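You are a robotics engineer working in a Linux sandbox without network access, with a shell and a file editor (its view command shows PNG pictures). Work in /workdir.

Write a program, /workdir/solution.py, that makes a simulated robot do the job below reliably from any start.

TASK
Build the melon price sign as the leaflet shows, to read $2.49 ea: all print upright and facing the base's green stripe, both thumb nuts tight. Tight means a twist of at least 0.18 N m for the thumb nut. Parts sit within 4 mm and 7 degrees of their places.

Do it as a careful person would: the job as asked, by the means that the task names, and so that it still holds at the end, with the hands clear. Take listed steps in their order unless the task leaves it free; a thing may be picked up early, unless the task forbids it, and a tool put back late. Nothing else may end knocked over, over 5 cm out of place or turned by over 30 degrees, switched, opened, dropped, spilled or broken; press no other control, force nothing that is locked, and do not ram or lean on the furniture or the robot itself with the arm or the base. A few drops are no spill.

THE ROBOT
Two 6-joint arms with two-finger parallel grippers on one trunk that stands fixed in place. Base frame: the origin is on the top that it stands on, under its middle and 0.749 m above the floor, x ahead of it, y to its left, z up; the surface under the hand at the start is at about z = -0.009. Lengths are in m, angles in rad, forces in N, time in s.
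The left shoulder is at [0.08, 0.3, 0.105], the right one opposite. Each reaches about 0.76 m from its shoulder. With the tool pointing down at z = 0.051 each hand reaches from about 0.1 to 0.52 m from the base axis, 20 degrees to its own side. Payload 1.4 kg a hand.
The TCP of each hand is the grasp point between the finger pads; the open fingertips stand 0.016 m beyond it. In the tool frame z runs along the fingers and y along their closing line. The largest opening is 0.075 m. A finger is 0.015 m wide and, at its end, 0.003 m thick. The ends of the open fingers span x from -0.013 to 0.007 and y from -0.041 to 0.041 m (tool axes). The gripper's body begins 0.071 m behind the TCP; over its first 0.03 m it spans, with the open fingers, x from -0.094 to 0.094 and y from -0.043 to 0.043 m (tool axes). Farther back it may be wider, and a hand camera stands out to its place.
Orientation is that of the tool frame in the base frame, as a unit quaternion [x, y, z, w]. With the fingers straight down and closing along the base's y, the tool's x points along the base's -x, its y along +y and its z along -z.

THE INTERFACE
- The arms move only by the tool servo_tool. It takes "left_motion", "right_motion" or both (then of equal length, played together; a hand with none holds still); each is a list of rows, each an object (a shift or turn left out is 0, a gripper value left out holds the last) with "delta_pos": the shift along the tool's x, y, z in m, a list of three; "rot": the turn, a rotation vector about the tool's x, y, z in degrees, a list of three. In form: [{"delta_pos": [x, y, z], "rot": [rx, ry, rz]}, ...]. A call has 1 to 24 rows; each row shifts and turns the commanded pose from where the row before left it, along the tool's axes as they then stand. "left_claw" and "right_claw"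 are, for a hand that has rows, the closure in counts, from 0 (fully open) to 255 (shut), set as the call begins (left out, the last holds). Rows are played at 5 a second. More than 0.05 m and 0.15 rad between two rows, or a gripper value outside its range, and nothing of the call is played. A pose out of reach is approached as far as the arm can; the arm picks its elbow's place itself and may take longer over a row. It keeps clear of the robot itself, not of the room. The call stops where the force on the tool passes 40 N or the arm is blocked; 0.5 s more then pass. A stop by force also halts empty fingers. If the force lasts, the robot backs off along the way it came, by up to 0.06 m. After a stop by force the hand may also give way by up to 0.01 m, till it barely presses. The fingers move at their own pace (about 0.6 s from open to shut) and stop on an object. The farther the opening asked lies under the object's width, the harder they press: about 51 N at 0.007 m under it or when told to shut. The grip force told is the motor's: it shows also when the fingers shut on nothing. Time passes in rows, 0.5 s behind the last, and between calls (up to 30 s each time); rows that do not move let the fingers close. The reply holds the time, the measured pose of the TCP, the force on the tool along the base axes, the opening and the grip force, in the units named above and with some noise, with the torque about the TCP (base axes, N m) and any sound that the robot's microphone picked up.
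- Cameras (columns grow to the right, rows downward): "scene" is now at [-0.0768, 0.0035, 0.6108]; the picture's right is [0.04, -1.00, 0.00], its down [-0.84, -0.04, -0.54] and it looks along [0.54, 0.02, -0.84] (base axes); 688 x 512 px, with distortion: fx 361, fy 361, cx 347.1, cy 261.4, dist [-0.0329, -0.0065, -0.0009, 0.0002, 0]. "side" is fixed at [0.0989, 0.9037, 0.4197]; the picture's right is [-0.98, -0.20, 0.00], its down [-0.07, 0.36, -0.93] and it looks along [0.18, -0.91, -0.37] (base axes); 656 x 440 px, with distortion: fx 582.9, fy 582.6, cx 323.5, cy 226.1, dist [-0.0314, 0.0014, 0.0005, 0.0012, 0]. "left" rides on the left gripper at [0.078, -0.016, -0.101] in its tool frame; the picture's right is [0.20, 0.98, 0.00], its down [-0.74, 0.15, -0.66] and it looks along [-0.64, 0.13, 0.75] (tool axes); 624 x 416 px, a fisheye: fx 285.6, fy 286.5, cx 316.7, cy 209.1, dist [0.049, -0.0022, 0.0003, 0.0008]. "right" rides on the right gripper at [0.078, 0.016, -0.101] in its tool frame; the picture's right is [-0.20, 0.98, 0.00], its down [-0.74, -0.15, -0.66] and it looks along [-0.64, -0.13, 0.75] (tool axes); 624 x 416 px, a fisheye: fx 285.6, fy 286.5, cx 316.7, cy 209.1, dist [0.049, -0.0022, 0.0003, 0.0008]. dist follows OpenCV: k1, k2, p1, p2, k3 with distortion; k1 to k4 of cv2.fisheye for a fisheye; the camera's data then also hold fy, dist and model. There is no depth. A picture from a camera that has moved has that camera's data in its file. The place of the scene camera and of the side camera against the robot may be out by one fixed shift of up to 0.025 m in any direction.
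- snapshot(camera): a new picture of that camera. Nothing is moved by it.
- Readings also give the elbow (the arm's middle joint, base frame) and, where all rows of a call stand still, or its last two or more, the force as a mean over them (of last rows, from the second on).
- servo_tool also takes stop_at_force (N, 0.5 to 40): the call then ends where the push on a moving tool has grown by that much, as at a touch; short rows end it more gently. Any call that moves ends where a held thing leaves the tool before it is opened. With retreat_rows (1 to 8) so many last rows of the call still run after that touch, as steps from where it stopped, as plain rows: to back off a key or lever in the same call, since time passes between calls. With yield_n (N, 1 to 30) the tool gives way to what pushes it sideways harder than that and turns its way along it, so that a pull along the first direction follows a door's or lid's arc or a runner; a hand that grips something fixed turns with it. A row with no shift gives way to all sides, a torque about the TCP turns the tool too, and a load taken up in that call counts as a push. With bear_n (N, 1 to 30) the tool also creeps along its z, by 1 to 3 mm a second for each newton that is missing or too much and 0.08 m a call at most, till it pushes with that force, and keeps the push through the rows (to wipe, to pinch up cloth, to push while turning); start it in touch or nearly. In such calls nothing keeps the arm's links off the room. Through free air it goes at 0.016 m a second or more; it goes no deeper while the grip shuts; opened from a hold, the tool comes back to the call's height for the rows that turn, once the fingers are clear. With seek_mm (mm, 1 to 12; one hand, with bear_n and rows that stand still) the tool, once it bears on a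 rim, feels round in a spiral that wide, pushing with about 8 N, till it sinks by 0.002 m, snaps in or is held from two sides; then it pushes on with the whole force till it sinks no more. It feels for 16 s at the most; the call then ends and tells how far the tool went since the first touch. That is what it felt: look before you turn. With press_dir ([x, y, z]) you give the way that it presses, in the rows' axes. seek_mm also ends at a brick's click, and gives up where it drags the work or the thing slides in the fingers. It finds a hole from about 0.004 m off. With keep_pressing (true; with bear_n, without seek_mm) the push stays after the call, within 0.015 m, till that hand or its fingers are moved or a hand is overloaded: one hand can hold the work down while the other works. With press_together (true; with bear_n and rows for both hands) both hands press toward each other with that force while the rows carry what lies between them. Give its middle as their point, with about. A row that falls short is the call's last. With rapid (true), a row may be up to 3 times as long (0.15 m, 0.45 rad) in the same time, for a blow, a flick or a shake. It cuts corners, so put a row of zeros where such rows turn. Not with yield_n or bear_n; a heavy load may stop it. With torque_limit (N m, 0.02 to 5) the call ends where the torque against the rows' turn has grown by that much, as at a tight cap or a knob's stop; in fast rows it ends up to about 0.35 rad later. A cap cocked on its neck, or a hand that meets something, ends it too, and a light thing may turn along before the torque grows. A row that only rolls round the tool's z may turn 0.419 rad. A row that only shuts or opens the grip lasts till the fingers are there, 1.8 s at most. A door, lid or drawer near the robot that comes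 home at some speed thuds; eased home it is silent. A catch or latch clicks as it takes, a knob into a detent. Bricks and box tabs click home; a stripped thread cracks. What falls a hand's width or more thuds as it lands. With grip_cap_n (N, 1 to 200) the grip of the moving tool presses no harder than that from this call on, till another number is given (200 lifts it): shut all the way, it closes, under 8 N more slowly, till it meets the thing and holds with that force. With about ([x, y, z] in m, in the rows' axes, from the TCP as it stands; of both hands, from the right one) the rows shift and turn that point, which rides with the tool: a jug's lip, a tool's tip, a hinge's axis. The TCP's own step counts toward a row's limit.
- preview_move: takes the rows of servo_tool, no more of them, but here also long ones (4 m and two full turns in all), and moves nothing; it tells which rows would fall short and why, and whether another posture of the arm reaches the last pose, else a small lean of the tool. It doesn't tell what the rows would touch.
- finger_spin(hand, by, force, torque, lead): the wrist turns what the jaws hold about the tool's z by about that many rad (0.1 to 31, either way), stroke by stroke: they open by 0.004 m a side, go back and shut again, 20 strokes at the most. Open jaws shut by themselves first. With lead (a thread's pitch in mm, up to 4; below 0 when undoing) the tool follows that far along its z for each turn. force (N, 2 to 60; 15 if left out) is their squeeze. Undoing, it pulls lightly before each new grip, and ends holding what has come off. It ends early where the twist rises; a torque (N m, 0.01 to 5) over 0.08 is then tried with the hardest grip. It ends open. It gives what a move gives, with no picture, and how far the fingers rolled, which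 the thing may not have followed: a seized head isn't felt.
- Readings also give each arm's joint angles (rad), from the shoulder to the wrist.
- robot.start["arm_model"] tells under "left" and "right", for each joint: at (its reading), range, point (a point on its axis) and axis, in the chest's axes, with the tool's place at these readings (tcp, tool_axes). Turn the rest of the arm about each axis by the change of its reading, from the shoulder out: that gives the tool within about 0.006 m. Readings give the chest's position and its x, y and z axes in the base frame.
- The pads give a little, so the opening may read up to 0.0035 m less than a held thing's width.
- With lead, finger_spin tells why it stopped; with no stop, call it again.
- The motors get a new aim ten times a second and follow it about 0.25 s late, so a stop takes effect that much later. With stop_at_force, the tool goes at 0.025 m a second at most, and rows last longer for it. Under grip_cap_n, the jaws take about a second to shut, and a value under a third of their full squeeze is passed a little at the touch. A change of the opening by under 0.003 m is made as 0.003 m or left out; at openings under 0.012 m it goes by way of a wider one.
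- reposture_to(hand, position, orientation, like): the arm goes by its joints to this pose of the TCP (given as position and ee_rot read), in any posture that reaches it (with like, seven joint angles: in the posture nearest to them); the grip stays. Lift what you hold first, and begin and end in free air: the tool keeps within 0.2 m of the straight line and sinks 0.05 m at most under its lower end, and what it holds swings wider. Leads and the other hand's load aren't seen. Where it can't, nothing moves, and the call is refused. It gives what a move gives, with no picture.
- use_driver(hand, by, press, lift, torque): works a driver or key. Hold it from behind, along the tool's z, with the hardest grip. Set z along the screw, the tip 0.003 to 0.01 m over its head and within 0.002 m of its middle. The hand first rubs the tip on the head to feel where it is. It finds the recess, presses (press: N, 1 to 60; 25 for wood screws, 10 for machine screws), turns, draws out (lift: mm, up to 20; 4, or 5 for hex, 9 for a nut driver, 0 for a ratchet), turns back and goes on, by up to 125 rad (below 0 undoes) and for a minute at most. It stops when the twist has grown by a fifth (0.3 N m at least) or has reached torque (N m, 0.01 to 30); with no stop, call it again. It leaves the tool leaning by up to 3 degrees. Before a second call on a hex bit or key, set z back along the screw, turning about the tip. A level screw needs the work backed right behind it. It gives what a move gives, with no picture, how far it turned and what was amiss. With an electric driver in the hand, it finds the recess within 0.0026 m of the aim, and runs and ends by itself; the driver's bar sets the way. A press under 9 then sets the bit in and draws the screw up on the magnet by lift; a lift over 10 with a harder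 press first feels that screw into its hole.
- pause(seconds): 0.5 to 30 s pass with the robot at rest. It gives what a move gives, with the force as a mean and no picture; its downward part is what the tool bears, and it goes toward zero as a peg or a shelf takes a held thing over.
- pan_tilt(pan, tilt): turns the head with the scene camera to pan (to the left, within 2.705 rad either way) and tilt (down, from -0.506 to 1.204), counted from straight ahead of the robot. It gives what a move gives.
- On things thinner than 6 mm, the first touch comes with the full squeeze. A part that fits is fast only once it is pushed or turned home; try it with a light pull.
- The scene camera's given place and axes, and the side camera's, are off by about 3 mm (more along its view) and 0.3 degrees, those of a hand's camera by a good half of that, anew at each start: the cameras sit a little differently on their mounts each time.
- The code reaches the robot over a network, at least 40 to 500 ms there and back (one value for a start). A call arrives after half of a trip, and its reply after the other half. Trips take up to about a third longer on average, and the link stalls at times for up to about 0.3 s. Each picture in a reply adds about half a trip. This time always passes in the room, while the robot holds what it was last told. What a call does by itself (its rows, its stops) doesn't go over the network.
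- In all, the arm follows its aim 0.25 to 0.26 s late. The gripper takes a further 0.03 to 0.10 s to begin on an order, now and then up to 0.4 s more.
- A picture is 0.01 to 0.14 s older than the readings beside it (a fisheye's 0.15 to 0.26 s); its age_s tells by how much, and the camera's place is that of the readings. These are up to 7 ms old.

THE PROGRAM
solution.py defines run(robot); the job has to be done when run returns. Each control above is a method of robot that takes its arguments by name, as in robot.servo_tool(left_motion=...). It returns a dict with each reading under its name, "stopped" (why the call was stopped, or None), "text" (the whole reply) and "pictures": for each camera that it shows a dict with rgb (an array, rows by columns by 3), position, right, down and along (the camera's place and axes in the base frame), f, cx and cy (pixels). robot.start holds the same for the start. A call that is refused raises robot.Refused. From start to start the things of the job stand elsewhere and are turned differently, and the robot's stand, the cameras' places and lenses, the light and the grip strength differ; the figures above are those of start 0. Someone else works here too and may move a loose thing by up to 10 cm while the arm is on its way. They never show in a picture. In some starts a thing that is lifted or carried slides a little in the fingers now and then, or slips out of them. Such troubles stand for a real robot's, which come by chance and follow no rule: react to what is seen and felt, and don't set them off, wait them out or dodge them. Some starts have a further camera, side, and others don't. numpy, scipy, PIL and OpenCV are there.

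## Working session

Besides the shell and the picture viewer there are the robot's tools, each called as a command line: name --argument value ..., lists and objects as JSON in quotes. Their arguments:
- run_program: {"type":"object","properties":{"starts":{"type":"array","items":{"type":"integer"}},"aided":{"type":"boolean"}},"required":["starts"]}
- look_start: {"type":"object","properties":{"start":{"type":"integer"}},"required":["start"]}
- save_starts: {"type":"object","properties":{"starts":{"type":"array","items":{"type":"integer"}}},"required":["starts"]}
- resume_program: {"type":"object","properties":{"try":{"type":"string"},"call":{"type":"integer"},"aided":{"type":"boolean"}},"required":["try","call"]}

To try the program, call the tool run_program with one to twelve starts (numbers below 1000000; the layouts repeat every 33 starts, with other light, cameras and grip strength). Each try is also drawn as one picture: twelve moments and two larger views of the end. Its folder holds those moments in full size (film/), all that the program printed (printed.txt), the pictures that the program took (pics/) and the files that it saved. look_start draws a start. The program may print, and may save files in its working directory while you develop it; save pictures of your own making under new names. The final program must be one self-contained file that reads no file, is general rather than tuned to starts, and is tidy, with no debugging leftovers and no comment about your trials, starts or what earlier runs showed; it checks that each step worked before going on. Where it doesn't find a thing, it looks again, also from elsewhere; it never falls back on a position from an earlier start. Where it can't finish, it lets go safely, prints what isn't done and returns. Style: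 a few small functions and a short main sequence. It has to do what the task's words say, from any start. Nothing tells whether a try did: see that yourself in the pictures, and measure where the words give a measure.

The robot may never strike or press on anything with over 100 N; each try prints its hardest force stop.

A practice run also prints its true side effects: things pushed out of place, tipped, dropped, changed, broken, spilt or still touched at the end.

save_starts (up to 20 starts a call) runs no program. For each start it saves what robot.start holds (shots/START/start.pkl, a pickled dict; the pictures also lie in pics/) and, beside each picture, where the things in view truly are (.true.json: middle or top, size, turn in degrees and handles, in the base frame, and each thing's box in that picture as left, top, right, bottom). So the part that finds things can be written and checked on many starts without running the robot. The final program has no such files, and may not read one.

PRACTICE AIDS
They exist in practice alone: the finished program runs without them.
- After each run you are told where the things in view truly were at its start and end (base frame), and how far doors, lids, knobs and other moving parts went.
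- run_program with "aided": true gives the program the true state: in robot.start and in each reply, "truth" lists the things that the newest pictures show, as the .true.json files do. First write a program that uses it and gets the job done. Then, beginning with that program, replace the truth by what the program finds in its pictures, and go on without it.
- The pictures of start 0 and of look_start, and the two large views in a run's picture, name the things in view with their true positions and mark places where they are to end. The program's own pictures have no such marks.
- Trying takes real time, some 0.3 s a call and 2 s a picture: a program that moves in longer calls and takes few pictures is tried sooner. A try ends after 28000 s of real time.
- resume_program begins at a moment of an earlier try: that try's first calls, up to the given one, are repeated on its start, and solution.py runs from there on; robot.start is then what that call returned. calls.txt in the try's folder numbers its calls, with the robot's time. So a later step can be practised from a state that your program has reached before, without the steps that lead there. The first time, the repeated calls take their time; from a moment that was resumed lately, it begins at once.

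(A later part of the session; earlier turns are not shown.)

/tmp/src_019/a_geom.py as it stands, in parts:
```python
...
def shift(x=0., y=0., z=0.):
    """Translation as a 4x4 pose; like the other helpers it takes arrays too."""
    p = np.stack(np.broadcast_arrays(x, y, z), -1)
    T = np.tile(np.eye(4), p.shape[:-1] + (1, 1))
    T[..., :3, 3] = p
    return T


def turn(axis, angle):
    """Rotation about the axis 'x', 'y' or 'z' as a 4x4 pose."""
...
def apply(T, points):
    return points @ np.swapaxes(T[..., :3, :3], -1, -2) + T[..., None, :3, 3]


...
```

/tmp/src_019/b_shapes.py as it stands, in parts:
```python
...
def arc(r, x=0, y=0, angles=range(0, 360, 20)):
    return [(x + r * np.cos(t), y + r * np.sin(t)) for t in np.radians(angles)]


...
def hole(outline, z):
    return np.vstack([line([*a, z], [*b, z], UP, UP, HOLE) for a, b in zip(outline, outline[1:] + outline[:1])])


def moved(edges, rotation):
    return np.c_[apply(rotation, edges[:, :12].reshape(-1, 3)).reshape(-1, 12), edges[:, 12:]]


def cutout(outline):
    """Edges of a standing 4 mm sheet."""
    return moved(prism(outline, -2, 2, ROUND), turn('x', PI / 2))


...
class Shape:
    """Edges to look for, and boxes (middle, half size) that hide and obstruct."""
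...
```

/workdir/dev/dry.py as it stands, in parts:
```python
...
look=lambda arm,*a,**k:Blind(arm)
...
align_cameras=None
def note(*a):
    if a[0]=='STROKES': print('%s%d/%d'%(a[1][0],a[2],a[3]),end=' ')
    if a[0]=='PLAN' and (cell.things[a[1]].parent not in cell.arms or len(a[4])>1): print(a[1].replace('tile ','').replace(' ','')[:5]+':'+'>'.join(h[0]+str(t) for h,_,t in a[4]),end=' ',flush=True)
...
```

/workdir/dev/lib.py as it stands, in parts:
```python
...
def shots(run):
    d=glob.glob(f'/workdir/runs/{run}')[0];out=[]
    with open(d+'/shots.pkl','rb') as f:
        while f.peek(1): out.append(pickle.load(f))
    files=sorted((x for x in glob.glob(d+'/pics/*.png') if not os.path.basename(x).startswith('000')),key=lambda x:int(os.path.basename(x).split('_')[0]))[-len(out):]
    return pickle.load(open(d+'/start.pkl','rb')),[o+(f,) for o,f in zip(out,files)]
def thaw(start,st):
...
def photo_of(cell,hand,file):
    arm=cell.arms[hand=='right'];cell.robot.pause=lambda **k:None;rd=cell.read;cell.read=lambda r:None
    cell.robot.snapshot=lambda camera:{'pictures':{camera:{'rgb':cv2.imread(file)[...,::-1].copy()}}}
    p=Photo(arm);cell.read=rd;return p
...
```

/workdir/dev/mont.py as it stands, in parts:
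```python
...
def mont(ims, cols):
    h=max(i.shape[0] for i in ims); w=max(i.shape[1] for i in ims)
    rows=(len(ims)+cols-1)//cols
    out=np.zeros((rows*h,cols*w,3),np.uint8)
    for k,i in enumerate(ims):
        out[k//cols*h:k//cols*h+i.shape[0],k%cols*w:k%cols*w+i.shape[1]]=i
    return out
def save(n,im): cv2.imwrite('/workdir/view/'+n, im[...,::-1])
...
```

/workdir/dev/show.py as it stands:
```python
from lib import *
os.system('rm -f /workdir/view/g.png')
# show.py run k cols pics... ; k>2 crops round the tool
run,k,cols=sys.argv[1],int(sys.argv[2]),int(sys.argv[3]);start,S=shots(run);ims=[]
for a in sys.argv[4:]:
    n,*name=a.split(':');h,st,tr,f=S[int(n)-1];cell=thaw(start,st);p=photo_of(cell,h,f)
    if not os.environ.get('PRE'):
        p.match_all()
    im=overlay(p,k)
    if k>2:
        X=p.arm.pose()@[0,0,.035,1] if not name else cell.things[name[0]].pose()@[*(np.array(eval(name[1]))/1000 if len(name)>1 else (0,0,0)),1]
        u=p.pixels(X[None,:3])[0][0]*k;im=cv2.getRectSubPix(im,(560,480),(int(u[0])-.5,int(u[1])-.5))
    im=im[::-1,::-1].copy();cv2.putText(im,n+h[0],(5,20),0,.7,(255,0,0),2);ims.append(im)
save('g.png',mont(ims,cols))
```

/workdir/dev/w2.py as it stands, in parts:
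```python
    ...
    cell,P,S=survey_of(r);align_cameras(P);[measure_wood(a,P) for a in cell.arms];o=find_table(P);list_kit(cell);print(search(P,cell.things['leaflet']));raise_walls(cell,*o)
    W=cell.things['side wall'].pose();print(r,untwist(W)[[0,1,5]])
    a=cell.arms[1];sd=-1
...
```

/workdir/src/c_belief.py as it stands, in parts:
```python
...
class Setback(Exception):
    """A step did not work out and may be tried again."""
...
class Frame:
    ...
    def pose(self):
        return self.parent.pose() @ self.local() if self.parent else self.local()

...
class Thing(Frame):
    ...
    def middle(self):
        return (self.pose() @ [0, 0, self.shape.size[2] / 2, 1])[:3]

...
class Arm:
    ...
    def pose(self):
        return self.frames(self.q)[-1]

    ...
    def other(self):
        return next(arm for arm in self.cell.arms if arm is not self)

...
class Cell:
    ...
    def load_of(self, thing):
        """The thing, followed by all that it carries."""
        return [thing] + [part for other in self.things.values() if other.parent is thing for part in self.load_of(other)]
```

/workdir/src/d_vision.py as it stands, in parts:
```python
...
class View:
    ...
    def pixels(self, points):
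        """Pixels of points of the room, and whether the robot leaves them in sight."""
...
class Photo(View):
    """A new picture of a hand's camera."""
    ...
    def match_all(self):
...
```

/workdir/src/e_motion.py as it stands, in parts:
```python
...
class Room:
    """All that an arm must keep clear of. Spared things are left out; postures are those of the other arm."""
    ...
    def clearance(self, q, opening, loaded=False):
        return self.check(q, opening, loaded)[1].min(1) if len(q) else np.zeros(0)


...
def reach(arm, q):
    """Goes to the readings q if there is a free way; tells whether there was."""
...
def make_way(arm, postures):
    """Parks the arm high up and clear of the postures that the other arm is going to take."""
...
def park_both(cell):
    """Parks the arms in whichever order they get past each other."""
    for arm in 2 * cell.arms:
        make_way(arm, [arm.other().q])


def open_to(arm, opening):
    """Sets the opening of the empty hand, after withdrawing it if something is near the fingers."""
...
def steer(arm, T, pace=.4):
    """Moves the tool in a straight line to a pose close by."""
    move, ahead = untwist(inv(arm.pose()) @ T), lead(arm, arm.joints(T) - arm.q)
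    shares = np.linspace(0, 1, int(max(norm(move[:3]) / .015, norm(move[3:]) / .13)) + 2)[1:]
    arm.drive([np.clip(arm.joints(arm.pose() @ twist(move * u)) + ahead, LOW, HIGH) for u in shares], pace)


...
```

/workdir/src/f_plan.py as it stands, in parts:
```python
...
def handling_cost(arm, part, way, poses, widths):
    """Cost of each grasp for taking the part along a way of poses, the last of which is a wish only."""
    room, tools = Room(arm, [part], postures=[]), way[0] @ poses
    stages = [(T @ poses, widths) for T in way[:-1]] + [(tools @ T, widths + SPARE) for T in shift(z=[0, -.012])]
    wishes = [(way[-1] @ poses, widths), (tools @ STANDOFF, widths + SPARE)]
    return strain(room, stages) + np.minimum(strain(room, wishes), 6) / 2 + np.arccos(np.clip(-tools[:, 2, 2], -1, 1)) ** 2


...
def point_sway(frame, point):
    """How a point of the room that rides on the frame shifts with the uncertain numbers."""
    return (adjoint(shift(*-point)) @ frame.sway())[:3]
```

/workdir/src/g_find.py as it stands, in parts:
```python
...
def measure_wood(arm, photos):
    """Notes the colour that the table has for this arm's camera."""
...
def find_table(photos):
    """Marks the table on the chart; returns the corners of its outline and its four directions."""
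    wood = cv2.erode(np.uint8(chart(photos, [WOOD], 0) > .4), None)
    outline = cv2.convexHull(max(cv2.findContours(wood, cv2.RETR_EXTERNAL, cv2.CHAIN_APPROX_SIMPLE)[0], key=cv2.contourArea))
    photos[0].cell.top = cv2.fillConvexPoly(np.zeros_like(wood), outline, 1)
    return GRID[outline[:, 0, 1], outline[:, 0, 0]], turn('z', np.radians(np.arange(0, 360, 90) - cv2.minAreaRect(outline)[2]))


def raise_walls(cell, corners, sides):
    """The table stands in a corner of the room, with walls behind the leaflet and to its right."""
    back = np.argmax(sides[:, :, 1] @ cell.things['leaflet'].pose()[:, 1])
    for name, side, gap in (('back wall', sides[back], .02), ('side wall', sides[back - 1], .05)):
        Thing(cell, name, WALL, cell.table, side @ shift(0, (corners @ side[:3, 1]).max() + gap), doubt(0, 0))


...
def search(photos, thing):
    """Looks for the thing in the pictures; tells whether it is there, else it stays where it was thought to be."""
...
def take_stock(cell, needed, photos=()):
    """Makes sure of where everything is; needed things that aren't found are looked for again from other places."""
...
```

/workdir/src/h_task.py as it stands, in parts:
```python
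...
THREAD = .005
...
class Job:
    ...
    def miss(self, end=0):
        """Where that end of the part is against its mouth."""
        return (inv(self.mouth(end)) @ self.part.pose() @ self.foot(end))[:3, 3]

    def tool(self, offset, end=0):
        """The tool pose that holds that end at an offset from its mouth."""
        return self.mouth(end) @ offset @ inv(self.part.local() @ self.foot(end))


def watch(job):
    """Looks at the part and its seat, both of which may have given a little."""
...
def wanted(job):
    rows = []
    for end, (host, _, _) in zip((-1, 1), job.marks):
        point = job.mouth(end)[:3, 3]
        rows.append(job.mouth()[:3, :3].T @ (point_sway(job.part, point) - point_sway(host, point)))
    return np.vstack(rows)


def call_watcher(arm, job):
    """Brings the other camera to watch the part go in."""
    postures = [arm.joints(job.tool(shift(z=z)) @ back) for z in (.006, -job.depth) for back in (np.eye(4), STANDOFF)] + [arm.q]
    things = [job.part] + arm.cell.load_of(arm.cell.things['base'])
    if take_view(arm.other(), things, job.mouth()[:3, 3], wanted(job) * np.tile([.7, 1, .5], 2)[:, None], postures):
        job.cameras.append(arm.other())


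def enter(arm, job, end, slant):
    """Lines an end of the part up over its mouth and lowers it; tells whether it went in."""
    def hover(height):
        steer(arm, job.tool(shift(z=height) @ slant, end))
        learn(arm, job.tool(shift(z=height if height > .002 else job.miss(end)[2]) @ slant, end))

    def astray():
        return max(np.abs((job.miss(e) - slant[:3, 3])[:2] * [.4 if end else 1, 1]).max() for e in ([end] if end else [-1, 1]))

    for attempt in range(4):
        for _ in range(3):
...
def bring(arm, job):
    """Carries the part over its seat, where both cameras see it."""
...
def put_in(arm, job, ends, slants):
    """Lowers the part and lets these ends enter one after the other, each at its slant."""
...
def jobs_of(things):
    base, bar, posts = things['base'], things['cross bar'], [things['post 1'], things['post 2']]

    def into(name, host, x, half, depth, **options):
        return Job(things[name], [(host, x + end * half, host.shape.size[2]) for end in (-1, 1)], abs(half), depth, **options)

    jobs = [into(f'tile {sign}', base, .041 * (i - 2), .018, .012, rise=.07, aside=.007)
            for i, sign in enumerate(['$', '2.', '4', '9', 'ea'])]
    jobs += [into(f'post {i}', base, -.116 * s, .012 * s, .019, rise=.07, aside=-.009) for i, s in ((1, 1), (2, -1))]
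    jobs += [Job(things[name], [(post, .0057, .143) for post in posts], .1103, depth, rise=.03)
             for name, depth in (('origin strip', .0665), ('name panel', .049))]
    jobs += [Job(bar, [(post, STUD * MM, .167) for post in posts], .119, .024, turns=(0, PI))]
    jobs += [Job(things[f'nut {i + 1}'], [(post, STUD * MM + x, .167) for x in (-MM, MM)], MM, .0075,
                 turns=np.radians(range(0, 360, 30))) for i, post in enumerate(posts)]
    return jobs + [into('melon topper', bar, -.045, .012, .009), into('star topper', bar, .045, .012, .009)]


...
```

View /workdir/view/g.png

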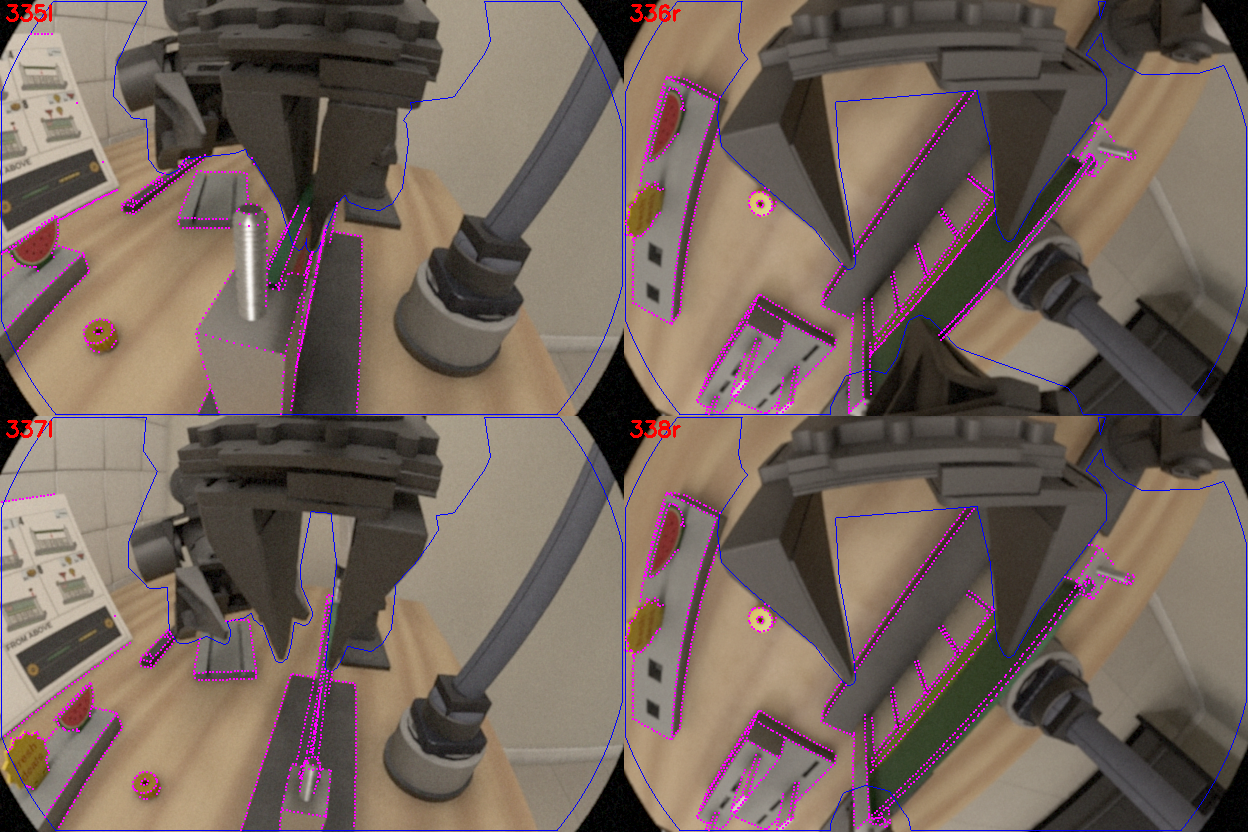

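```bash
cd /workdir/dev && cat > ep.py <<'E'
import re,glob,sys,numpy as np,collections
R=collections.defaultdict(list)
for d in sorted(x for a in sys.argv[1:] for x in glob.glob('/workdir/runs/'+a)):
    part=None;pics=[];ep=[];t0=None
    for l in open(d+'/log.txt'):
        w=l.split()
        if len(w)<2: continue
        if w[1]=='PLAN': part=l.split('PLAN ')[1].split(' call')[0];ep=[];key=part.replace(' ','')[-7:]
        elif w[1]=='pic' and part:
            m=re.search(re.escape(key)+r':(\d+)/(\d+)',l);pics.append((int(m[1]),int(m[2])) if m else None)
        elif w[1]=='..' and ep is not None: ep.append(pics[-2:]);pics=[]
        elif w[1] in('SITS','SETBACK') and ep:
            E=[e for e in ep[1:-1] if len(e)==2]
            f=lambda k:np.median([e[k][0]/e[k][1] for e in E if e[k]] or [np.nan])
            R[part.split()[-1] if part[:4] not in('tile','post','nut ','melo','star') else part[:4]].append((f(1),f(0),len(ep),d[-12:].replace('_start',':'),'' if w[1]=='SITS' else w[-1]));ep=None
for k,v in R.items():
    print(k,len(v),'watcher med %.2f holder %.2f n %d'%tuple(np.nanmedian([x[:3] for x in v],0)),'nan',sum(np.isnan(x[0]) for x in v))
    print('   low:',' '.join('%.2f/%.2f,%d,%s %s;'%x for x in sorted((x for x in v if x[0]==x[0]))[:6]))
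    print('   bad:',' '.join('%.2f/%.2f,%d,%s %s;'%x for x in v if x[4] and '024' in x[3])[:600])
E
python ep.py "023*" "024*"
```

```text
tile 100 watcher med 0.92 holder 0.94 n 10 nan 0
   low: 0.33/0.85,9,023:104 ; 0.43/0.95,10,024:104 ; 0.55/0.92,9,023:115 ; 0.60/0.88,8,023:104 ; 0.60/0.94,8,023:116 ; 0.61/0.95,17,024:101 ;
   bad: 
post 49 watcher med 0.82 holder 0.89 n 10 nan 2
   low: 0.25/0.92,27,023:101 in; 0.69/0.95,8,023:116 ; 0.69/0.77,13,024:104 ; 0.70/0.84,8,023:115 ; 0.72/0.87,11,024:101 ; 0.73/0.89,30,023:101 in;
   bad: 
strip 20 watcher med 0.90 holder 0.95 n 23 nan 0
   low: 0.82/1.00,24,024:113 ; 0.84/0.80,24,024:104 ; 0.87/0.73,23,023:104 ; 0.88/0.94,25,024:120 ; 0.88/1.00,25,023:113 ; 0.88/1.00,20,024:121 ;
   bad: 
panel 22 watcher med 0.81 holder 0.90 n 21 nan 0
   low: 0.40/0.55,17,024:121 sticks; 0.41/0.48,11,024:121 seat; 0.45/0.58,19,024:121 ; 0.73/0.76,22,024:113 ; 0.74/0.70,16,023:116 ; 0.76/0.90,22,024:111 ;
   bad: 0.77/0.75,43,024:104 place; 0.91/0.60,39,024:121 sticks; 0.40/0.55,17,024:121 sticks; 0.41/0.48,11,024:121 seat;
bar 19 watcher med 0.68 holder 0.84 n 18 nan 0
   low: 0.44/0.79,19,024:101 ; 0.58/0.88,19,024:111 ; 0.59/0.91,18,024:113 ; 0.59/0.93,24,023:113 ; 0.62/0.83,18,023:101 ; 0.64/0.73,18,023:111 ;
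   bad: 
nut  44 watcher med 0.78 holder 0.93 n 9 nan 6
   low: 0.17/0.89,15,023:114 sticks; 0.54/0.90,8,023:101 ; 0.55/0.96,10,024:113 ; 0.60/0.93,9,024:101 ; 0.62/0.96,8,023:110 ; 0.64/0.96,7,024:121 ;
   bad: 
melo 32 watcher med 0.75 holder 0.60 n 13 nan 1
   low: 0.33/0.23,8,023:116 ; 0.42/0.59,16,023:113 seat; 0.46/0.60,13,024:104 ; 0.50/0.50,9,023:111 ; 0.62/0.56,11,024:115 ; 0.64/0.63,24,024:111 in;
   bad: 0.64/0.63,24,024:111 in; 0.81/0.44,26,024:111 in;
star 54 watcher med 0.86 holder 0.91 n 23 nan 0
   low: 0.57/0.76,31,023:116 in; 0.62/0.75,26,023:116 in; 0.65/0.77,27,023:116 in; 0.73/0.78,28,023:116 in; 0.73/0.86,19,024:104 ; 0.74/0.95,3,023:111 seat;
   bad: 0.82/0.79,27,024:101 in; 0.86/0.79,28,024:101 in; 0.86/0.89,30,024:101 in; 0.90/0.90,26,024:101 in; 0.88/0.88,23,024:101 in; 0.89/0.83,27,024:101 in; 0.90/0.94,23,024:101 in; 0.79/0.88,27,024:101 in; 0.86/0.84,27,024:101 in; 0.94/0.97,4,024:101 seat; 0.95/0.94,5,024:115 seat; 0.85/0.83,27,024:115 in; 0.92/0.83,27,024:115 in; 0.85/0.95,7,024:115 seat; 0.92/0.95,25,024:115 in; 0.92/0.89,27,024:115 in; 0.93/0.92,24,024:115 in; 0.89/0.83,3,024:115 back; 0.90/0.94,23,024:115 in; 0.84/0.94,27,024:120 in; 0.90/0.95,4,024:120 seat; 0.80/0.95,3,024:120 back; 0.77/0.97,4,024:120 seat; 0.86/0.85,17,024:1
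```

```bash
cd /workdir && cat > lk <<'E'
#!/bin/bash
# lk RUN from to key : compact log between two patterns
awk "/$2/{f=1} /$3/{if(f){print;exit}} f" /workdir/runs/$1/log.txt | grep -v "moved leaflet" | awk -v k="$4" '/  pic/{printf "%s%s ", $3, $4; for(i=5;i<=NF;i++) if($i ~ k) printf "%s ", substr($i,index($i,":")+1); next} / down | push /{printf "%s ", $3; next} {print}' | sed 's/  */ /g;s/\[ /[/g' | cut -c1-${W:-130}
E
chmod +x lk; ./lk 024_start111 "PLAN melon" SETBACK ntopper | head -34; for s in 111 120; do ./lk 024_start$s "PLAN cross" SETBACK rossbar | tail -5; done; grep -B7 -m1 "not between" runs/024_start121/log.txt | cut -c1-120
```

```text
2473 PLAN melon topper call 1704 [('right', [0.02, 0.034], 20), ('left', [0.0, 0.012], -160), ('right', [0.0, 0.042], -25)] 4.91
468r 469r 470r 471r 2504 GRIP 3.00
472r 25/25 2510 PLAN melon topper call 1727 [('right', [0.02, 0.033], 19), ('left', [0.0, 0.012], -160), ('right', [0.0, 0.042], -
473r 24/24 474l 24/28 475l 25/28 476l 27/30 477l 27/31 2547 GRIP 3.50
478l 17/19 2552 PLAN melon topper call 1756 [('left', [0.0, 0.012], -161), ('right', [0.0, 0.042], -30)] 2.25
479l 16/18 480r 26/33 481r 25/33 482r 26/33 483r 26/33 2586 GRIP 62.50
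484r 33/43 2590 PLAN melon topper call 1784 [('right', [-0.0, 0.042], -30)] 0.08
2599 moved melon topper [22.9 42.6 20.4 42.2] [0.3 13.5 2.2 386.6 -5. 4.5]
485r 27/42 2599 .. [-1.1 13.1 20.9] [-1.1 13.2 21.1] [-1.9, 0.1, -0.8]
486r 27/42 2611 moved melon topper [16.5 31.9 12.7 33.6] [1. -12.6 -2.2 -326.3 -25.6 -30.5]
487l 26/33 2611 .. [0.1 1.3 19.3] [0.1 0.5 20. ] [-1.0, 0.4, -0.1]
488r 29/43 489l 21/28 2620 .. [1.8 0.1 7.5] [1.3 0.3 12.1] [-0.1, 1.2, 0.0]
2620 STEP -1
490r 23/43 491l 20/28 2625 .. [2.2 0.1 3.1] [1.7 0.1 8.2] [1.5, -0.3, 2.5]
1.00 492r 22/43 493l 19/28 2630 .. [2.3 0.4 0.1] [1.7 0.3 5.4] [-0.1, 1.9, 0.4]
-1.00 494r 23/43 495l 18/28 2636 .. [3.5 0. -0.5] [3. 0. 4.8] [1.9, -0.2, 1.7]
-3.00 496r 20/38 497l 18/28 2641 .. [3.6 -0.2 -0.7] [3. -0.3 4.6] [-0.9, -0.3, 3.0]
-5.00 498r 20/38 499l 18/28 2646 .. [3.6 -0.5 -0.6] [3. -0.4 4.7] [-2.5, -0.5, 4.2]
500r 16/38 501l 18/28 2651 .. [3.3 -1.2 -0.5] [2.6 -1.3 5. ] [-1.0, 1.0, -0.8]
502r 23/38 503l 21/28 2657 .. [2.6 0.3 4.2] [2. 0.4 9.3] [1.8, -1.5, 1.3]
1.00 504r 24/38 505l 20/28 2662 .. [3.8 1.6 1.4] [3.2 1.7 6.6] [1.4, 0.4, 1.2]
-1.00 506r 24/38 507l 17/28 2667 .. [2.5 1.4 -0.1] [1.9 1.4 5. ] [1.2, -0.1, 1.4]
-3.00 508r 25/38 509l 18/28 2673 .. [3.1 0.7 -0.6] [2.5 0.7 4.6] [0.7, 0.6, 2.0]
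-5.00 510r 23/38 511l 18/28 2678 .. [3.1 0.3 -0.6] [2.6 0.3 4.5] [-0.3, 0.2, 3.7]
512r 25/38 513l 19/28 2685 .. [2.6 -1.7 4.5] [2. -1.7 9.7] [0.8, -0.7, 1.3]
514r 26/38 515l 20/28 2691 .. [3.2 0.3 3.4] [2.6 0.3 8.6] [0.6, 1.1, 1.4]
1.00 516r 24/38 517l 18/28 2697 .. [3.2 1.1 -0.6] [2.6 1. 4.6] [-0.4, 1.2, 1.9]
-1.00 518r 26/38 519l 18/28 2702 .. [3.1 0.8 -0.6] [2.5 0.8 4.6] [0.7, -0.3, 2.1]
-3.00 520r 27/38 521l 18/28 2707 .. [3. 1. -0.7] [2.4 1. 4.6] [1.3, 0.8, 3.1]
-5.00 522r 22/37 523l 18/28 2712 .. [2.9 0.7 -0.7] [2.3 0.7 4.6] [0.7, 0.0, 4.0]
524r 27/38 525l 19/28 2717 .. [2.6 -0.7 -0.4] [2. -0.8 4.9] [-1.2, -0.4, 1.1]
-2.39 526r 26/38 527l 17/28 2722 .. [2.7 -0.2 -0.1] [2.1 -0.1 5.2] [0.4, -1.3, 1.9]
-4.39 528r 24/38 529l 19/28 2728 .. [2.7 -0.1 -0.5] [2.2 0. 4.7] [0.0, -0.5, 3.6]
-6.39 530r 25/37 531l 18/28 2733 .. [2.7 -0.2 -0.6] [2.1 -0.1 4.6] [-1.5, -1.6, 4.1]
1289 PLAN cross bar call 1006 [('right', [-0.05, 0.009], -25)] 0.48
313r 1/39 1304 SETBACK the cross bar is not where it was
1074 PLAN cross bar call 1051 [('right', [0.0, 0.009], -20)] 0.56
327r 0/42 1084 SETBACK the cross bar is not where it was
2475   pic 513 l [ 0.5  0.8 -0.1] 
2475    .. [ -0.1  -0.  -10.5] [ -0.1  -0.  -10.6] [-3.1, 4.8, -2.3]
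2479 GRIP 24.10
2484 STROKE 1.80 156.45 0.10 [0.4, 0.2, 1.7]
2491   pic 514 l [ 1.   0.4 -0.2] 
2491    .. [ -0.1  -0.  -10.9] [ -0.1   0.  -10.9] [-3.1, 4.1, -3.0]
2495 GRIP 0.00
2499 SETBACK the nut 1 is not between the fingers
```

```bash
cd /workdir/dev && cat multi.sh && bash multi.sh 4 "024_start111 496:melon\ topper:(0,0,20) 497:melon\ topper:(0,0,20) 477:melon\ topper:(0,0,20)" 2>&1 | tail -1; python show.py 024_start111 3 3 "496:melon topper:(0,0,25)" "497:melon topper:(0,0,20)" "482:melon topper:(0,0,20)"; grep -A32 -m1 "not between" ../runs/024_start121/log.txt | grep -E "GRIP|STROKE|choose b" | head -5
```

```text
#!/bin/bash
# multi.sh k "RUN pics..." "RUN pics..."  -> rows
cd /workdir/dev; k=$1; shift; i=0
for a in "$@"; do eval "set -- $a"; r=$1; shift; python show.py $r $k $# "$@"; cp ../view/g.png /tmp/m$i.png; i=$((i+1)); done
python -c "
import cv2,numpy as np
L=[cv2.imread('/tmp/m%d.png'%k) for k in range($i)];w=max(x.shape[1] for x in L)
im=np.vstack([np.pad(x,((0,0),(0,w-x.shape[1]),(0,0))) for x in L]);s=min(1,${WIDE:-1500}/w)
cv2.imwrite('/workdir/view/g.png',cv2.resize(im,None,fx=s,fy=s,interpolation=cv2.INTER_AREA))"
cp: cannot stat '../view/g.png': No such file or directory
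2577 choose base 2 [69.4 68.2  0. ]
2577 STROKES left 103.13 40.00
2630 GRIP 24.10
2635 STROKE 1.80 156.01 0.05 [-8.3, 2.4, -1.3]
2647 GRIP 24.80
```

View /workdir/view/g.png

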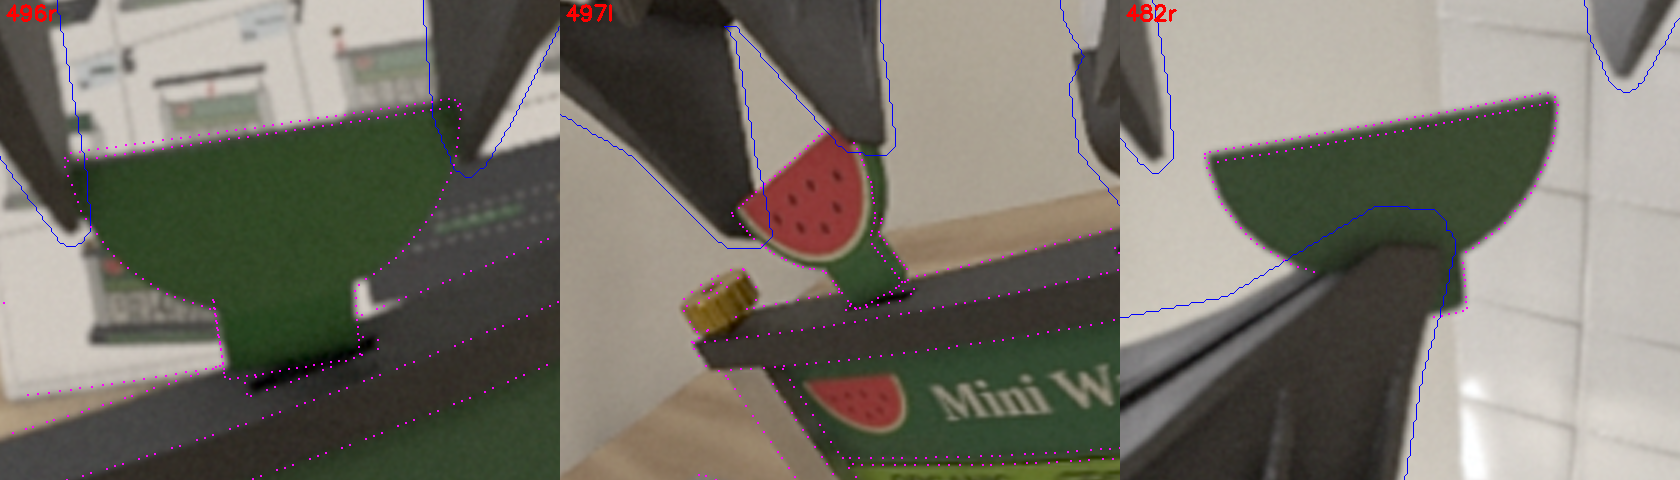

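```bash
cd /workdir/dev && sed -n 1,94p ../src/b_shapes.py && cat > r1.py <<'E'
from lib import *
C=[]
for run in ['024_start119','024_start113','024_start111','024_start120']:
    start,S=shots(run);best=[]
    for n in range(len(S)-1,300,-2):
        h,st,tr,f=S[n];t=[x for x in st['things'] if x[0]=='melon topper'][0]
        if t[2] in('post holder',): break
        cell=thaw(start,st);m=cell.things['melon topper'];a=cell.arms[h=='right'];e=(inv(m.pose())@a.camera.pose())[:3,3]-[0,0,.03]
        best.append((-e[1]/norm(e)**2*(-e[1]/norm(e)),n) if e[1]<0 and (inv(a.camera.pose())@m.pose())[2,3]>.7*norm(e) else (0,n))
    for w,n in sorted(best)[::-1][:20:10]:
        h,st,tr,f=S[n];cell=thaw(start,st);p=photo_of(cell,h,f);p.match_all();m=cell.things['melon topper']
        z,x=np.mgrid[48:-4:-.2,-36:36:.2]/1000;u,seen=p.pixels(apply(m.pose(),np.stack([x,0*x-.002,z],-1)))
        im=cv2.remap(p.rgb,u.astype(np.float32),None,cv2.INTER_CUBIC);im=(255*(im/255)**.7).astype(np.uint8)
        for r in(32,29,27):
            for px,pz in arc(r,0,44,range(180,361,10)): cv2.circle(im,(int((px+36)*5),int((48-pz)*5)),1,(255,0,255),-1)
        C.append(im)
save('g.png',mont(C,4))
E
python r1.py
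```

```text
def beads(a, b, radius, count):
    """A row of balls (x, y, z, radius), given in mm."""
    return np.c_[np.linspace(a, b, count), np.full(count, radius)] * MM


def finger_balls(depths):
    """Balls that fill a finger at these distances from its tip."""
    radii = np.interp(depths, [0, 31, 61], [1.4, 4.5, 11])
    return np.vstack([beads((7 - r, r, 16 - d), (1.3 * r - 5 - .88 * d, r, 16 - d), r, 2 + (d > 10))
                      for d, r in zip(depths, radii)])


FINGER = [finger_balls([1.5, 7, 13, 21, 31]),
          np.vstack([finger_balls([32, 44, 58]), beads((-6, 15, -57), (-82, 14, -61), 15, 4)])]
LIMBS = [(0, beads((0, 0, -40), (15, 0, 40), 52, 3)),
         (1, beads((0, 0, 50), (0, 0, 264), 42, 5)),
         (2, beads((30, 0, 45), (190, 0, 60), 42, 4)),
         (3, np.vstack([beads((0, 0, 0), (62, 0, -74), 42, 3), beads((0, 0, -74), (0, 0, -74), 38, 1)])),
         (6, beads((-44, 0, -115), (-44, 0, -140), 36, 2)),
         (6, np.vstack([beads((-1, y, -85), (-80, y, -88), 22, 3) for y in (-26, 26)])),
         (6, beads((-2, 0, -83), (-84, 0, -83), 13, 7)),
         (6, beads((10, 0, -115), (55, 0, -112), 16, 3))]


def arm_balls(hand, opening):
    """The arm as convex groups of balls: a list of (link, balls)."""
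    camera = np.array([[85, -17 * SIDE[hand], -109, 20]]) * MM
    return LIMBS + [(6, camera)] + [(6, (balls + [0, opening / 2, 0, 0]) * [1, s, 1, 1]) for balls in FINGER for s in (1, -1)]


# ---------------------------------------------------------------- shapes (mm)
# A part's origin is the middle of its foot; x runs along it, z up, the print faces -y.

SHARP, HOLE, ROUND = range(3)
UP = np.array([0, 0, 1.])
EDGE_NUMBERS = itertools.count()


def line(a, b, face, other_face, kind=SHARP, number=None):
    """Samples of an edge: point, step to the next, the two face normals, kind, edge number."""
    a, b = np.array(a, float) * MM, np.array(b, float) * MM
    n = max(1, round(norm(b - a) / .0015))
    rest = np.r_[(b - a) / n, face, other_face, kind, next(EDGE_NUMBERS) if number is None else number]
    return np.c_[a + (np.arange(n)[:, None] + .5) / n * (b - a), np.tile(rest, (n, 1))]


def rect(w, d, x=0, y=0):
    return [(x + i * w / 2, y + j * d / 2) for i, j in ((-1, -1), (1, -1), (1, 1), (-1, 1))]


def arc(r, x=0, y=0, angles=range(0, 360, 20)):
    return [(x + r * np.cos(t), y + r * np.sin(t)) for t in np.radians(angles)]


def loft(rings, kind=SHARP, foot=True):
    """Edges of a solid through rings (anticlockwise outline, height) with equally many corners."""
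    rings = np.array([np.c_[outline, [z] * len(outline)] for outline, z in rings], float)
    nexts = np.roll(rings, -1, 1)
    faces = np.cross(nexts[1:] - rings[:-1], rings[1:] - nexts[:-1])
    faces = np.r_[[0 * rings[0] - UP], faces / norm(faces, axis=-1)[..., None], [0 * rings[0] + UP]]
    edges = []
    for k, i in np.ndindex(rings.shape[:2]):
        if (k or foot) and faces[k, i] @ faces[k + 1, i] < .99:
            edges.append(line(rings[k, i], nexts[k, i], faces[k, i], faces[k + 1, i]))
        if k:
            edges.append(line(rings[k - 1, i], rings[k, i], faces[k, i], faces[k, i - 1], kind))
    return np.vstack(edges)


def prism(outline, low, high, kind=SHARP, foot=True):
    return loft([(outline, low), (outline, high)], kind, foot)


def hole(outline, z):
    return np.vstack([line([*a, z], [*b, z], UP, UP, HOLE) for a, b in zip(outline, outline[1:] + outline[:1])])


def moved(edges, rotation):
    return np.c_[apply(rotation, edges[:, :12].reshape(-1, 3)).reshape(-1, 12), edges[:, 12:]]


def cutout(outline):
    """Edges of a standing 4 mm sheet."""
    return moved(prism(outline, -2, 2, ROUND), turn('x', PI / 2))


def box(w, d, low, high, x=0, y=0):
    return np.array([x, y, (low + high) / 2, w / 2, d / 2, (high - low) / 2]) * MM


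class Shape:
    """Edges to look for, and boxes (middle, half size) that hide and obstruct."""
```

View /workdir/view/g.png

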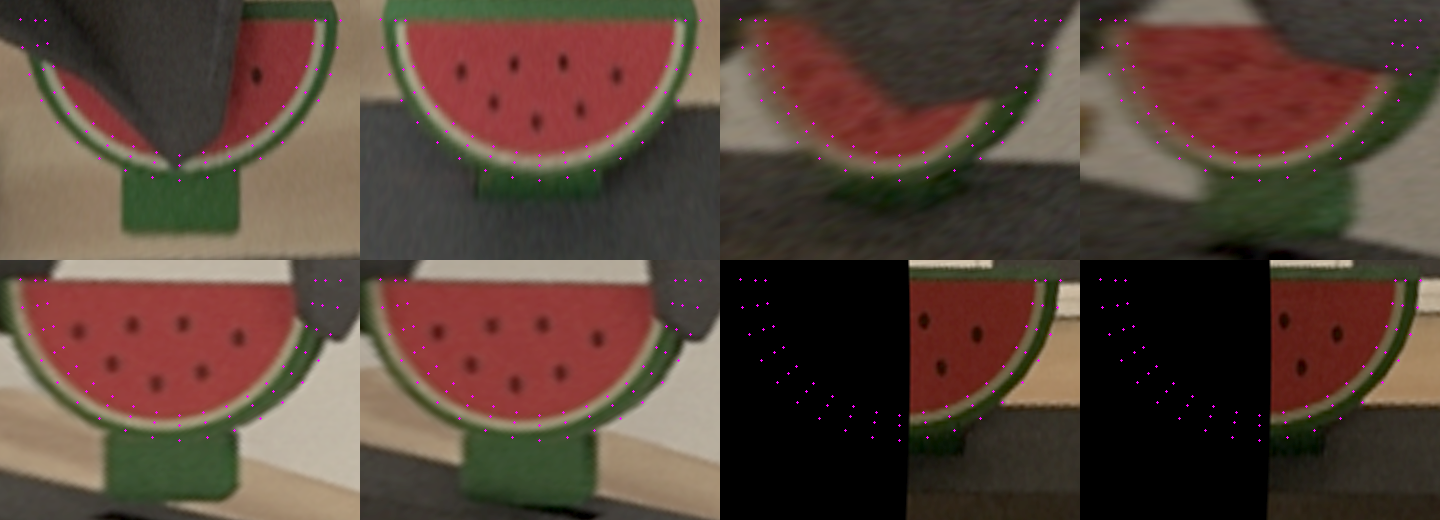

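```bash
cd /workdir && cp -r src /tmp/src024 && ./ed <<'E'
@@ b sub
MELON = Shape([cutout([(-12, 0), (12, 0)] + arc(32, 0, 44, np.r_[-68:1:17, 180:249:17]))],
==
RIND = hole(arc(27, 0, 44, range(180, 361, 20)) + arc(29.3, 0, 44, range(360, 179, -20)), 2)
MELON = Shape([cutout([(-12, 0), (12, 0)] + arc(32, 0, 44, np.r_[-68:1:17, 180:249:17])), moved(RIND, turn('x', PI / 2))],
@@ c sub
    def blur(self, at, noise, keep=1.):
==
    def impose(self, row, excess, sigma):
        """Takes in that a combination of the numbers is too high by the excess, give or take sigma."""
        gain = self.cov @ row / (row @ self.cov @ row + sigma ** 2)
        self.mean, self.cov = self.mean - gain * excess, self.cov - np.outer(gain, row @ self.cov)

    def blur(self, at, noise, keep=1.):
@@ f span
    finish = [[handling_cost(arm, part, job.way()
==
    cost, chain = (begin + finish).min()
==
    finish = [[handling_cost(arm, part, job.way(*manner), poses, widths) + job.reluctance(arm, manner[1]) for manner in job.manners]
              for arm in cell.arms]
    manners, finish = np.argmin(finish, 1), np.min(finish, 1) + costs
@@ f sub
    job.turn, job.chain, job.cost = job.turns[turns[chain[-1]]], [k for _, k in chain[1:]], cost
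==
    (job.turn, job.tip), job.chain, job.cost = job.manners[manners[chain[-1]]], [k for _, k in chain[1:]], cost
@@ f sub
it also chooses job.turn.
==
it also chooses job.turn and job.tip.
@@ g span
SURVEY = [
==
KIT = [
==
NARROW_VIEWS = [(-.2, -1), (-1.05, -1), (-.5, 0), (.1, 0), (.15, 1)]
WIDE_VIEWS = [(.9, 1), (.55, 0), (.3, -1)]
@@ g span
def survey(cell, aside=0.):
==
def list_kit
==
def survey(cell, views, aside=0.):
    """Takes pictures of the table from above with both hands; a view is (swing of the arm outward, roll of the hand)."""
    photos = []
    park_both(cell)
    for arm in cell.arms:
        s = SIDE[arm.hand]
        if not arm.held():
            open_to(arm, .075)
        for pan, roll in views:
            q = np.array([s * (pan + aside), -.3, 1.45, 1.48, -.15 * s * roll, 1.57 * s * roll])
            if Room(arm).clearance(q[None], arm.opening, True)[0] > .025 and reach(arm, q):
                photos.append(Photo(arm))
        make_way(arm, [arm.other().q])
    return photos


@@ g span
    for aside in cell.random.permutation([.1, .3, -.2]):
==
        missing = [thing for thing in sorted
==
    for aside in cell.random.permutation([.1, -.1, -.25]):
        photos = photos or survey(cell, NARROW_VIEWS + WIDE_VIEWS * ('side wall' in cell.things), aside)
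@@ g span
    photos = survey(cell)
==
    raise_walls(cell, *outline)
==
    photos = survey(cell, NARROW_VIEWS)
    align_cameras(photos)
    for arm in cell.arms:
        measure_wood(arm, photos)
    outline = find_table(photos)
    list_kit(cell)
    take_stock(cell, [cell.things['leaflet']], photos)
@@ g sub
    raise_walls(cell, *outline)
==
    raise_walls(cell, *outline)
    photos += survey(cell, WIDE_VIEWS)
    find_table(photos)
    take_stock(cell, list(cell.things.values()), photos)
@@ h sub
TIP = .22
==
TIPS = (.22, -.22, .12, -.12, 0)
@@ h span
    It comes down from the height rise
==
    def mouth(self
==
    It comes down from the height rise, keeping aside along x from the part next to it, at one of the turns
    about its upright axis, and leaning sideways by one of the tips."""

    def __init__(self, part, marks, half, depth, rise=.02, aside=0., turns=(0,), tips=(0,)):
        self.part, self.marks, self.half, self.depth = part, marks, half, depth
        self.rise, self.aside, self.manners = rise, aside, list(itertools.product(turns, tips))
        self.turn, self.tip, self.lean, self.long = 0, 0, LEANS[0], half > .1
        self.cameras, self.chain, self.tried, self.relays, self.unseen = [], [], [], 0, 0

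@@ h span
    def way(self):
==
    def foot(self
==
    def way(self, angle, tip):
        """Poses that the hand has to take the part through; less is asked of a grasp that is already made."""
        held, corner = self.part.parent in self.part.cell.arms, np.sign(tip) * self.half
        swings = [turn('z', a) @ shift(z=z) for a in (-.6, .6) for z in (-THREAD, 0)] * (self.part.shape is NUT and not held)
        tipped = [shift(corner, 0, self.depth + z) @ turn('y', tip) @ shift(-corner) for z in (.002 * held - .006, .009) if tip]
        lifted = shift(self.aside, 0, self.depth + np.array([.009, self.rise]))
        return self.seat() @ np.array([shift(z=.002 * held), *swings, *tipped, *lifted]) @ turn('z', angle)

    def reluctance(self, arm, tip):
        """Cost of tipping the part less than is best, and of doing again what has not worked."""
        return 40 * (self.manners[0][1] - abs(tip)) + 5 * self.tried.count((arm, tip))

@@ h sub
job.way() @ turn('z', job.turn), grasps
==
job.way(job.turn, job.tip), grasps
@@ h span
    shake(arm.cell)
    photos = [look(camera)
==
def shake(cell):
==
    shake(arm.cell)
    guide(job)
    photos = [look(camera) for camera in job.cameras]
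    guide(job)
    note('   ..', job.miss(-1) * 1000, job.miss(1) * 1000, arm.cell.last[arm.hand + '_contact_force'])
    found, expected = np.sum([(photo.found[job.part], photo.expected[job.part]) for photo in photos], 0)
    job.unseen = max(0, job.unseen + (1 if found < .55 * expected else -1))
    return photos


def guide(job):
    """Takes in that an end which has entered is held in line by its slot."""
    for end, (host, _, _) in zip((-1, 1), job.marks):
        point, (_, normal, _, origin) = (job.part.pose() @ job.foot(end))[:3, 3], host.pose()[:3].T
        if job.miss(end)[2] < -.004 and abs(normal @ (point - origin)) < .004:
            host.belief.impose(normal @ (point_sway(job.part, point) - point_sway(host, point)), normal @ (point - origin), .0007)


@@ h sub
        if astray() < .0008:
            break
    height
==
        if astray() < .0008:
            break
    if astray() > .004:
        raise Setback(f'the {job.part.name} cannot be lined up')
    height
@@ h span
def tip_in(arm, job):
==
    elif job.long:
==
def tip_in(arm, job):
    """Puts a topper's tab in corner first, slides it to the end of the slot and rights it."""
    end = np.sign(job.tip)
    put_in(arm, job, [end], [shift(-.003 * end) @ turn('y', job.tip)])
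    for angle in np.linspace(job.tip, 0, 4):
        steer(arm, job.tool(shift(.0015 * end, 0, -.006) @ turn('y', angle), end), pace=.15)
        watch(job)


def seat(arm, job):
    bring(arm, job)
    job.tried.append((arm, job.tip))
    if job.tip:
        tip_in(arm, job)
@@ h sub
    return jobs + [into('melon topper', bar, -.045, .012, .009), into('star topper', bar, .045, .012, .009)]
==
    toppers = [into(name, bar, x, .012, .009, tips=TIPS) for name, x in (('melon topper', -.045), ('star topper', .045))]
    foot = min((arm.foot for arm in base.cell.arms), key=lambda T: norm(T[:3, 3] - things['star topper'].middle()))
    return jobs + sorted(toppers, key=lambda job: job.marks[0][1] * (inv(base.pose()) @ foot)[0, 3])
@@ h sub
        if look(arm, part).lacks(part) and not arm.other().held():
==
        if look(arm, part).lacks(part, .2 if arm.other().held() else .4):
@@ d span
    def lacks(self, thing):
==
    def match_loosely
==
    def lacks(self, thing, least=.4):
        found, expected = (sum(counts[part] for part in self.cell.load_of(thing)) for counts in (self.found, self.expected))
        return expected > 8 and found < least * expected

E
grep -n "unread" src/h_task.py; cat dev/dry.py | head -60; cat dev/dryall.sh
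```

```text
146:        if job.part.unread and job.part.parent in cell.arms:
494:        if len(thing.unread) > 1:
"""Kinematic dry run: ideal arm, no pictures."""
exec(open("/workdir/dev/lib.py").read())
import traceback
os.chdir('/tmp');exec(open('/workdir/dev/hooks.py').read())
class Sim:
    class Refused(Exception): pass
    def __init__(s,n):
        s.start=load(n);s.start['truth']=truth(n);c=Cell(Fake(n));s.T={a.hand:a.aim for a in c.arms};s.w={h:.075 for h in SIDE};s.t=0;s.calls=0;s.q={a.hand:a.q for a in c.arms}
    def reply(s):
        r=dict(stopped=None,time=s.t,text='');s.calls+=1
        for h in SIDE:
            c=joints_for(h,s.T[h]);q=s.q[h]=np.clip(s.q[h],c-FRICTION*.8,c+FRICTION*.8);k=SIDE[h]
            r.update({h+'_joint angles':[-k*q[0],q[1],0,q[2],q[3],k*q[4]+PI/2,k*q[5]],h+'_position':links(h,q)[-1][:3,3],h+'_grip_width':s.w[h],h+'_wrist_torque':[0.,0,0],h+'_contact_force':[0,0,0]})
        return r
    def pause(s,seconds): s.t+=seconds;return s.reply()
    def servo_tool(s,**k):
        for h in SIDE:
            for r in k.get(h+'_motion',[]):
                assert norm(r['delta_pos'])<=.05 and np.radians(norm(r.get('rot',0)))<=.15,r
                s.T[h]=s.T[h]@twist(np.r_[r['delta_pos'],np.radians(r.get('rot',[0,0,0]))]);s.t+=.2
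            if h+'_claw' in k: s.w[h]=.075*(1-k[h+'_claw']/255) or s.width
        s.t+=.7;return s.reply()
class Blind(View):
    def __init__(s,arm): s.arm,s.cell=arm,arm.cell;s.expected=collections.defaultdict(lambda:50);s.found=s.expected;arm.cell.robot.t+=.8
    def share(s,t): return 1
    def lacks(s,t): return False
    def colours(s,t,p): return np.zeros(p.shape),np.ones(p.shape[:-1],bool)
def find_front(cell,thing): read_face(cell,thing);thing.unread=()
look=lambda arm,*a,**k:Blind(arm)
_th=close_on
def close_on(arm,part,width): arm.cell.robot.width=width;return _th(arm,part,width)
_sw=swing
def swing(arm,nut,*a,**k): _sw(arm,nut,*a,**k);nut.rest=shift(STUD*MM,0,.154);arm.torque[2]=.5
def find_in_hand(p): pass
def push_home(arm,job): steer(arm,job.tool(shift(z=-job.depth)));return True
align_cameras=None
def note(*a):
    if a[0]=='STROKES': print('%s%d/%d'%(a[1][0],a[2],a[3]),end=' ')
    if a[0]=='PLAN' and (cell.things[a[1]].parent not in cell.arms or len(a[4])>1): print(a[1].replace('tile ','').replace(' ','')[:5]+':'+'>'.join(h[0]+str(t) for h,_,t in a[4]),end=' ',flush=True)
for n in eval(sys.argv[1]):
    t=time.time();cell=Cell(Sim(n));cell.read(cell.robot.start);cell.belief.mean+=cell.belief.root()@np.random.default_rng(n+int(os.environ.get('SEED',0))).normal(size=len(cell.belief.mean));from_truth(cell);[a.drive([PARK]) for a in cell.arms];print(n,end=' ')
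    for job in jobs_of(cell.things):
        try:
            if job.part.name in('tile $','origin strip'): x=cell.things['base'] if job.part.shape is TILE else job.part;print('view %.1f'%max([v[0] for a in cell.arms for v in (setattr(x,"unread",(-1,1)) or face_views(a,x))]),end=' ')
            try: fit(cell,job)
            except Setback as e: print('(%s)'%str(e)[:12],end=' ');park_both(cell);fit(cell,job)
        except Setback as e:
            tb=e.__traceback__
            while tb.tb_next: tb=tb.tb_next
            L=tb.tb_frame.f_locals;info=''
            if 'begin' in L: info=[[sorted(set(np.degrees(np.arctan2(L['poses'][np.isfinite(c),2,0],-L['poses'][np.isfinite(c),2,2])).round().astype(int).tolist())) for c in L[k]] for k in('begin','finish')];info=[[x[:1]+x[-1:] for x in y] for y in info]
            if 'path' in L:
                a=L['arm'];g=Room(a).check(np.array([a.q,L['q']]),a.opening,True)[1];info=a.q,L['q'],g.min(1)*1000,g.argmin(1),g.shape[1]
            print('\n   !!',job.part.name,e,info,[f.name for f in traceback.extract_tb(e.__traceback__)[1:]]);b=cell.things['base'];job.part.attach(b,inv(b.pose())@job.seat(),doubt(1,1))
            for a in cell.arms: a.drive([PARK])
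    print('sim %d s, cpu %d s'%(cell.robot.t,time.time()-t))
(python3 dry.py "$1[::2]" > /tmp/dry0.txt 2>&1) & python3 dry.py "$1[1::2]" > /tmp/dry1.txt 2>&1; wait
cat /tmp/dry0.txt /tmp/dry1.txt | grep -o "^[0-9][0-9]* \|!!.*\|.*Error.*" | sed "s/array//g; s/\['fetch', 'plan', 'plan'\]//" | tr '\n' ' ' | sed 's/!!/\n!!/g'
```

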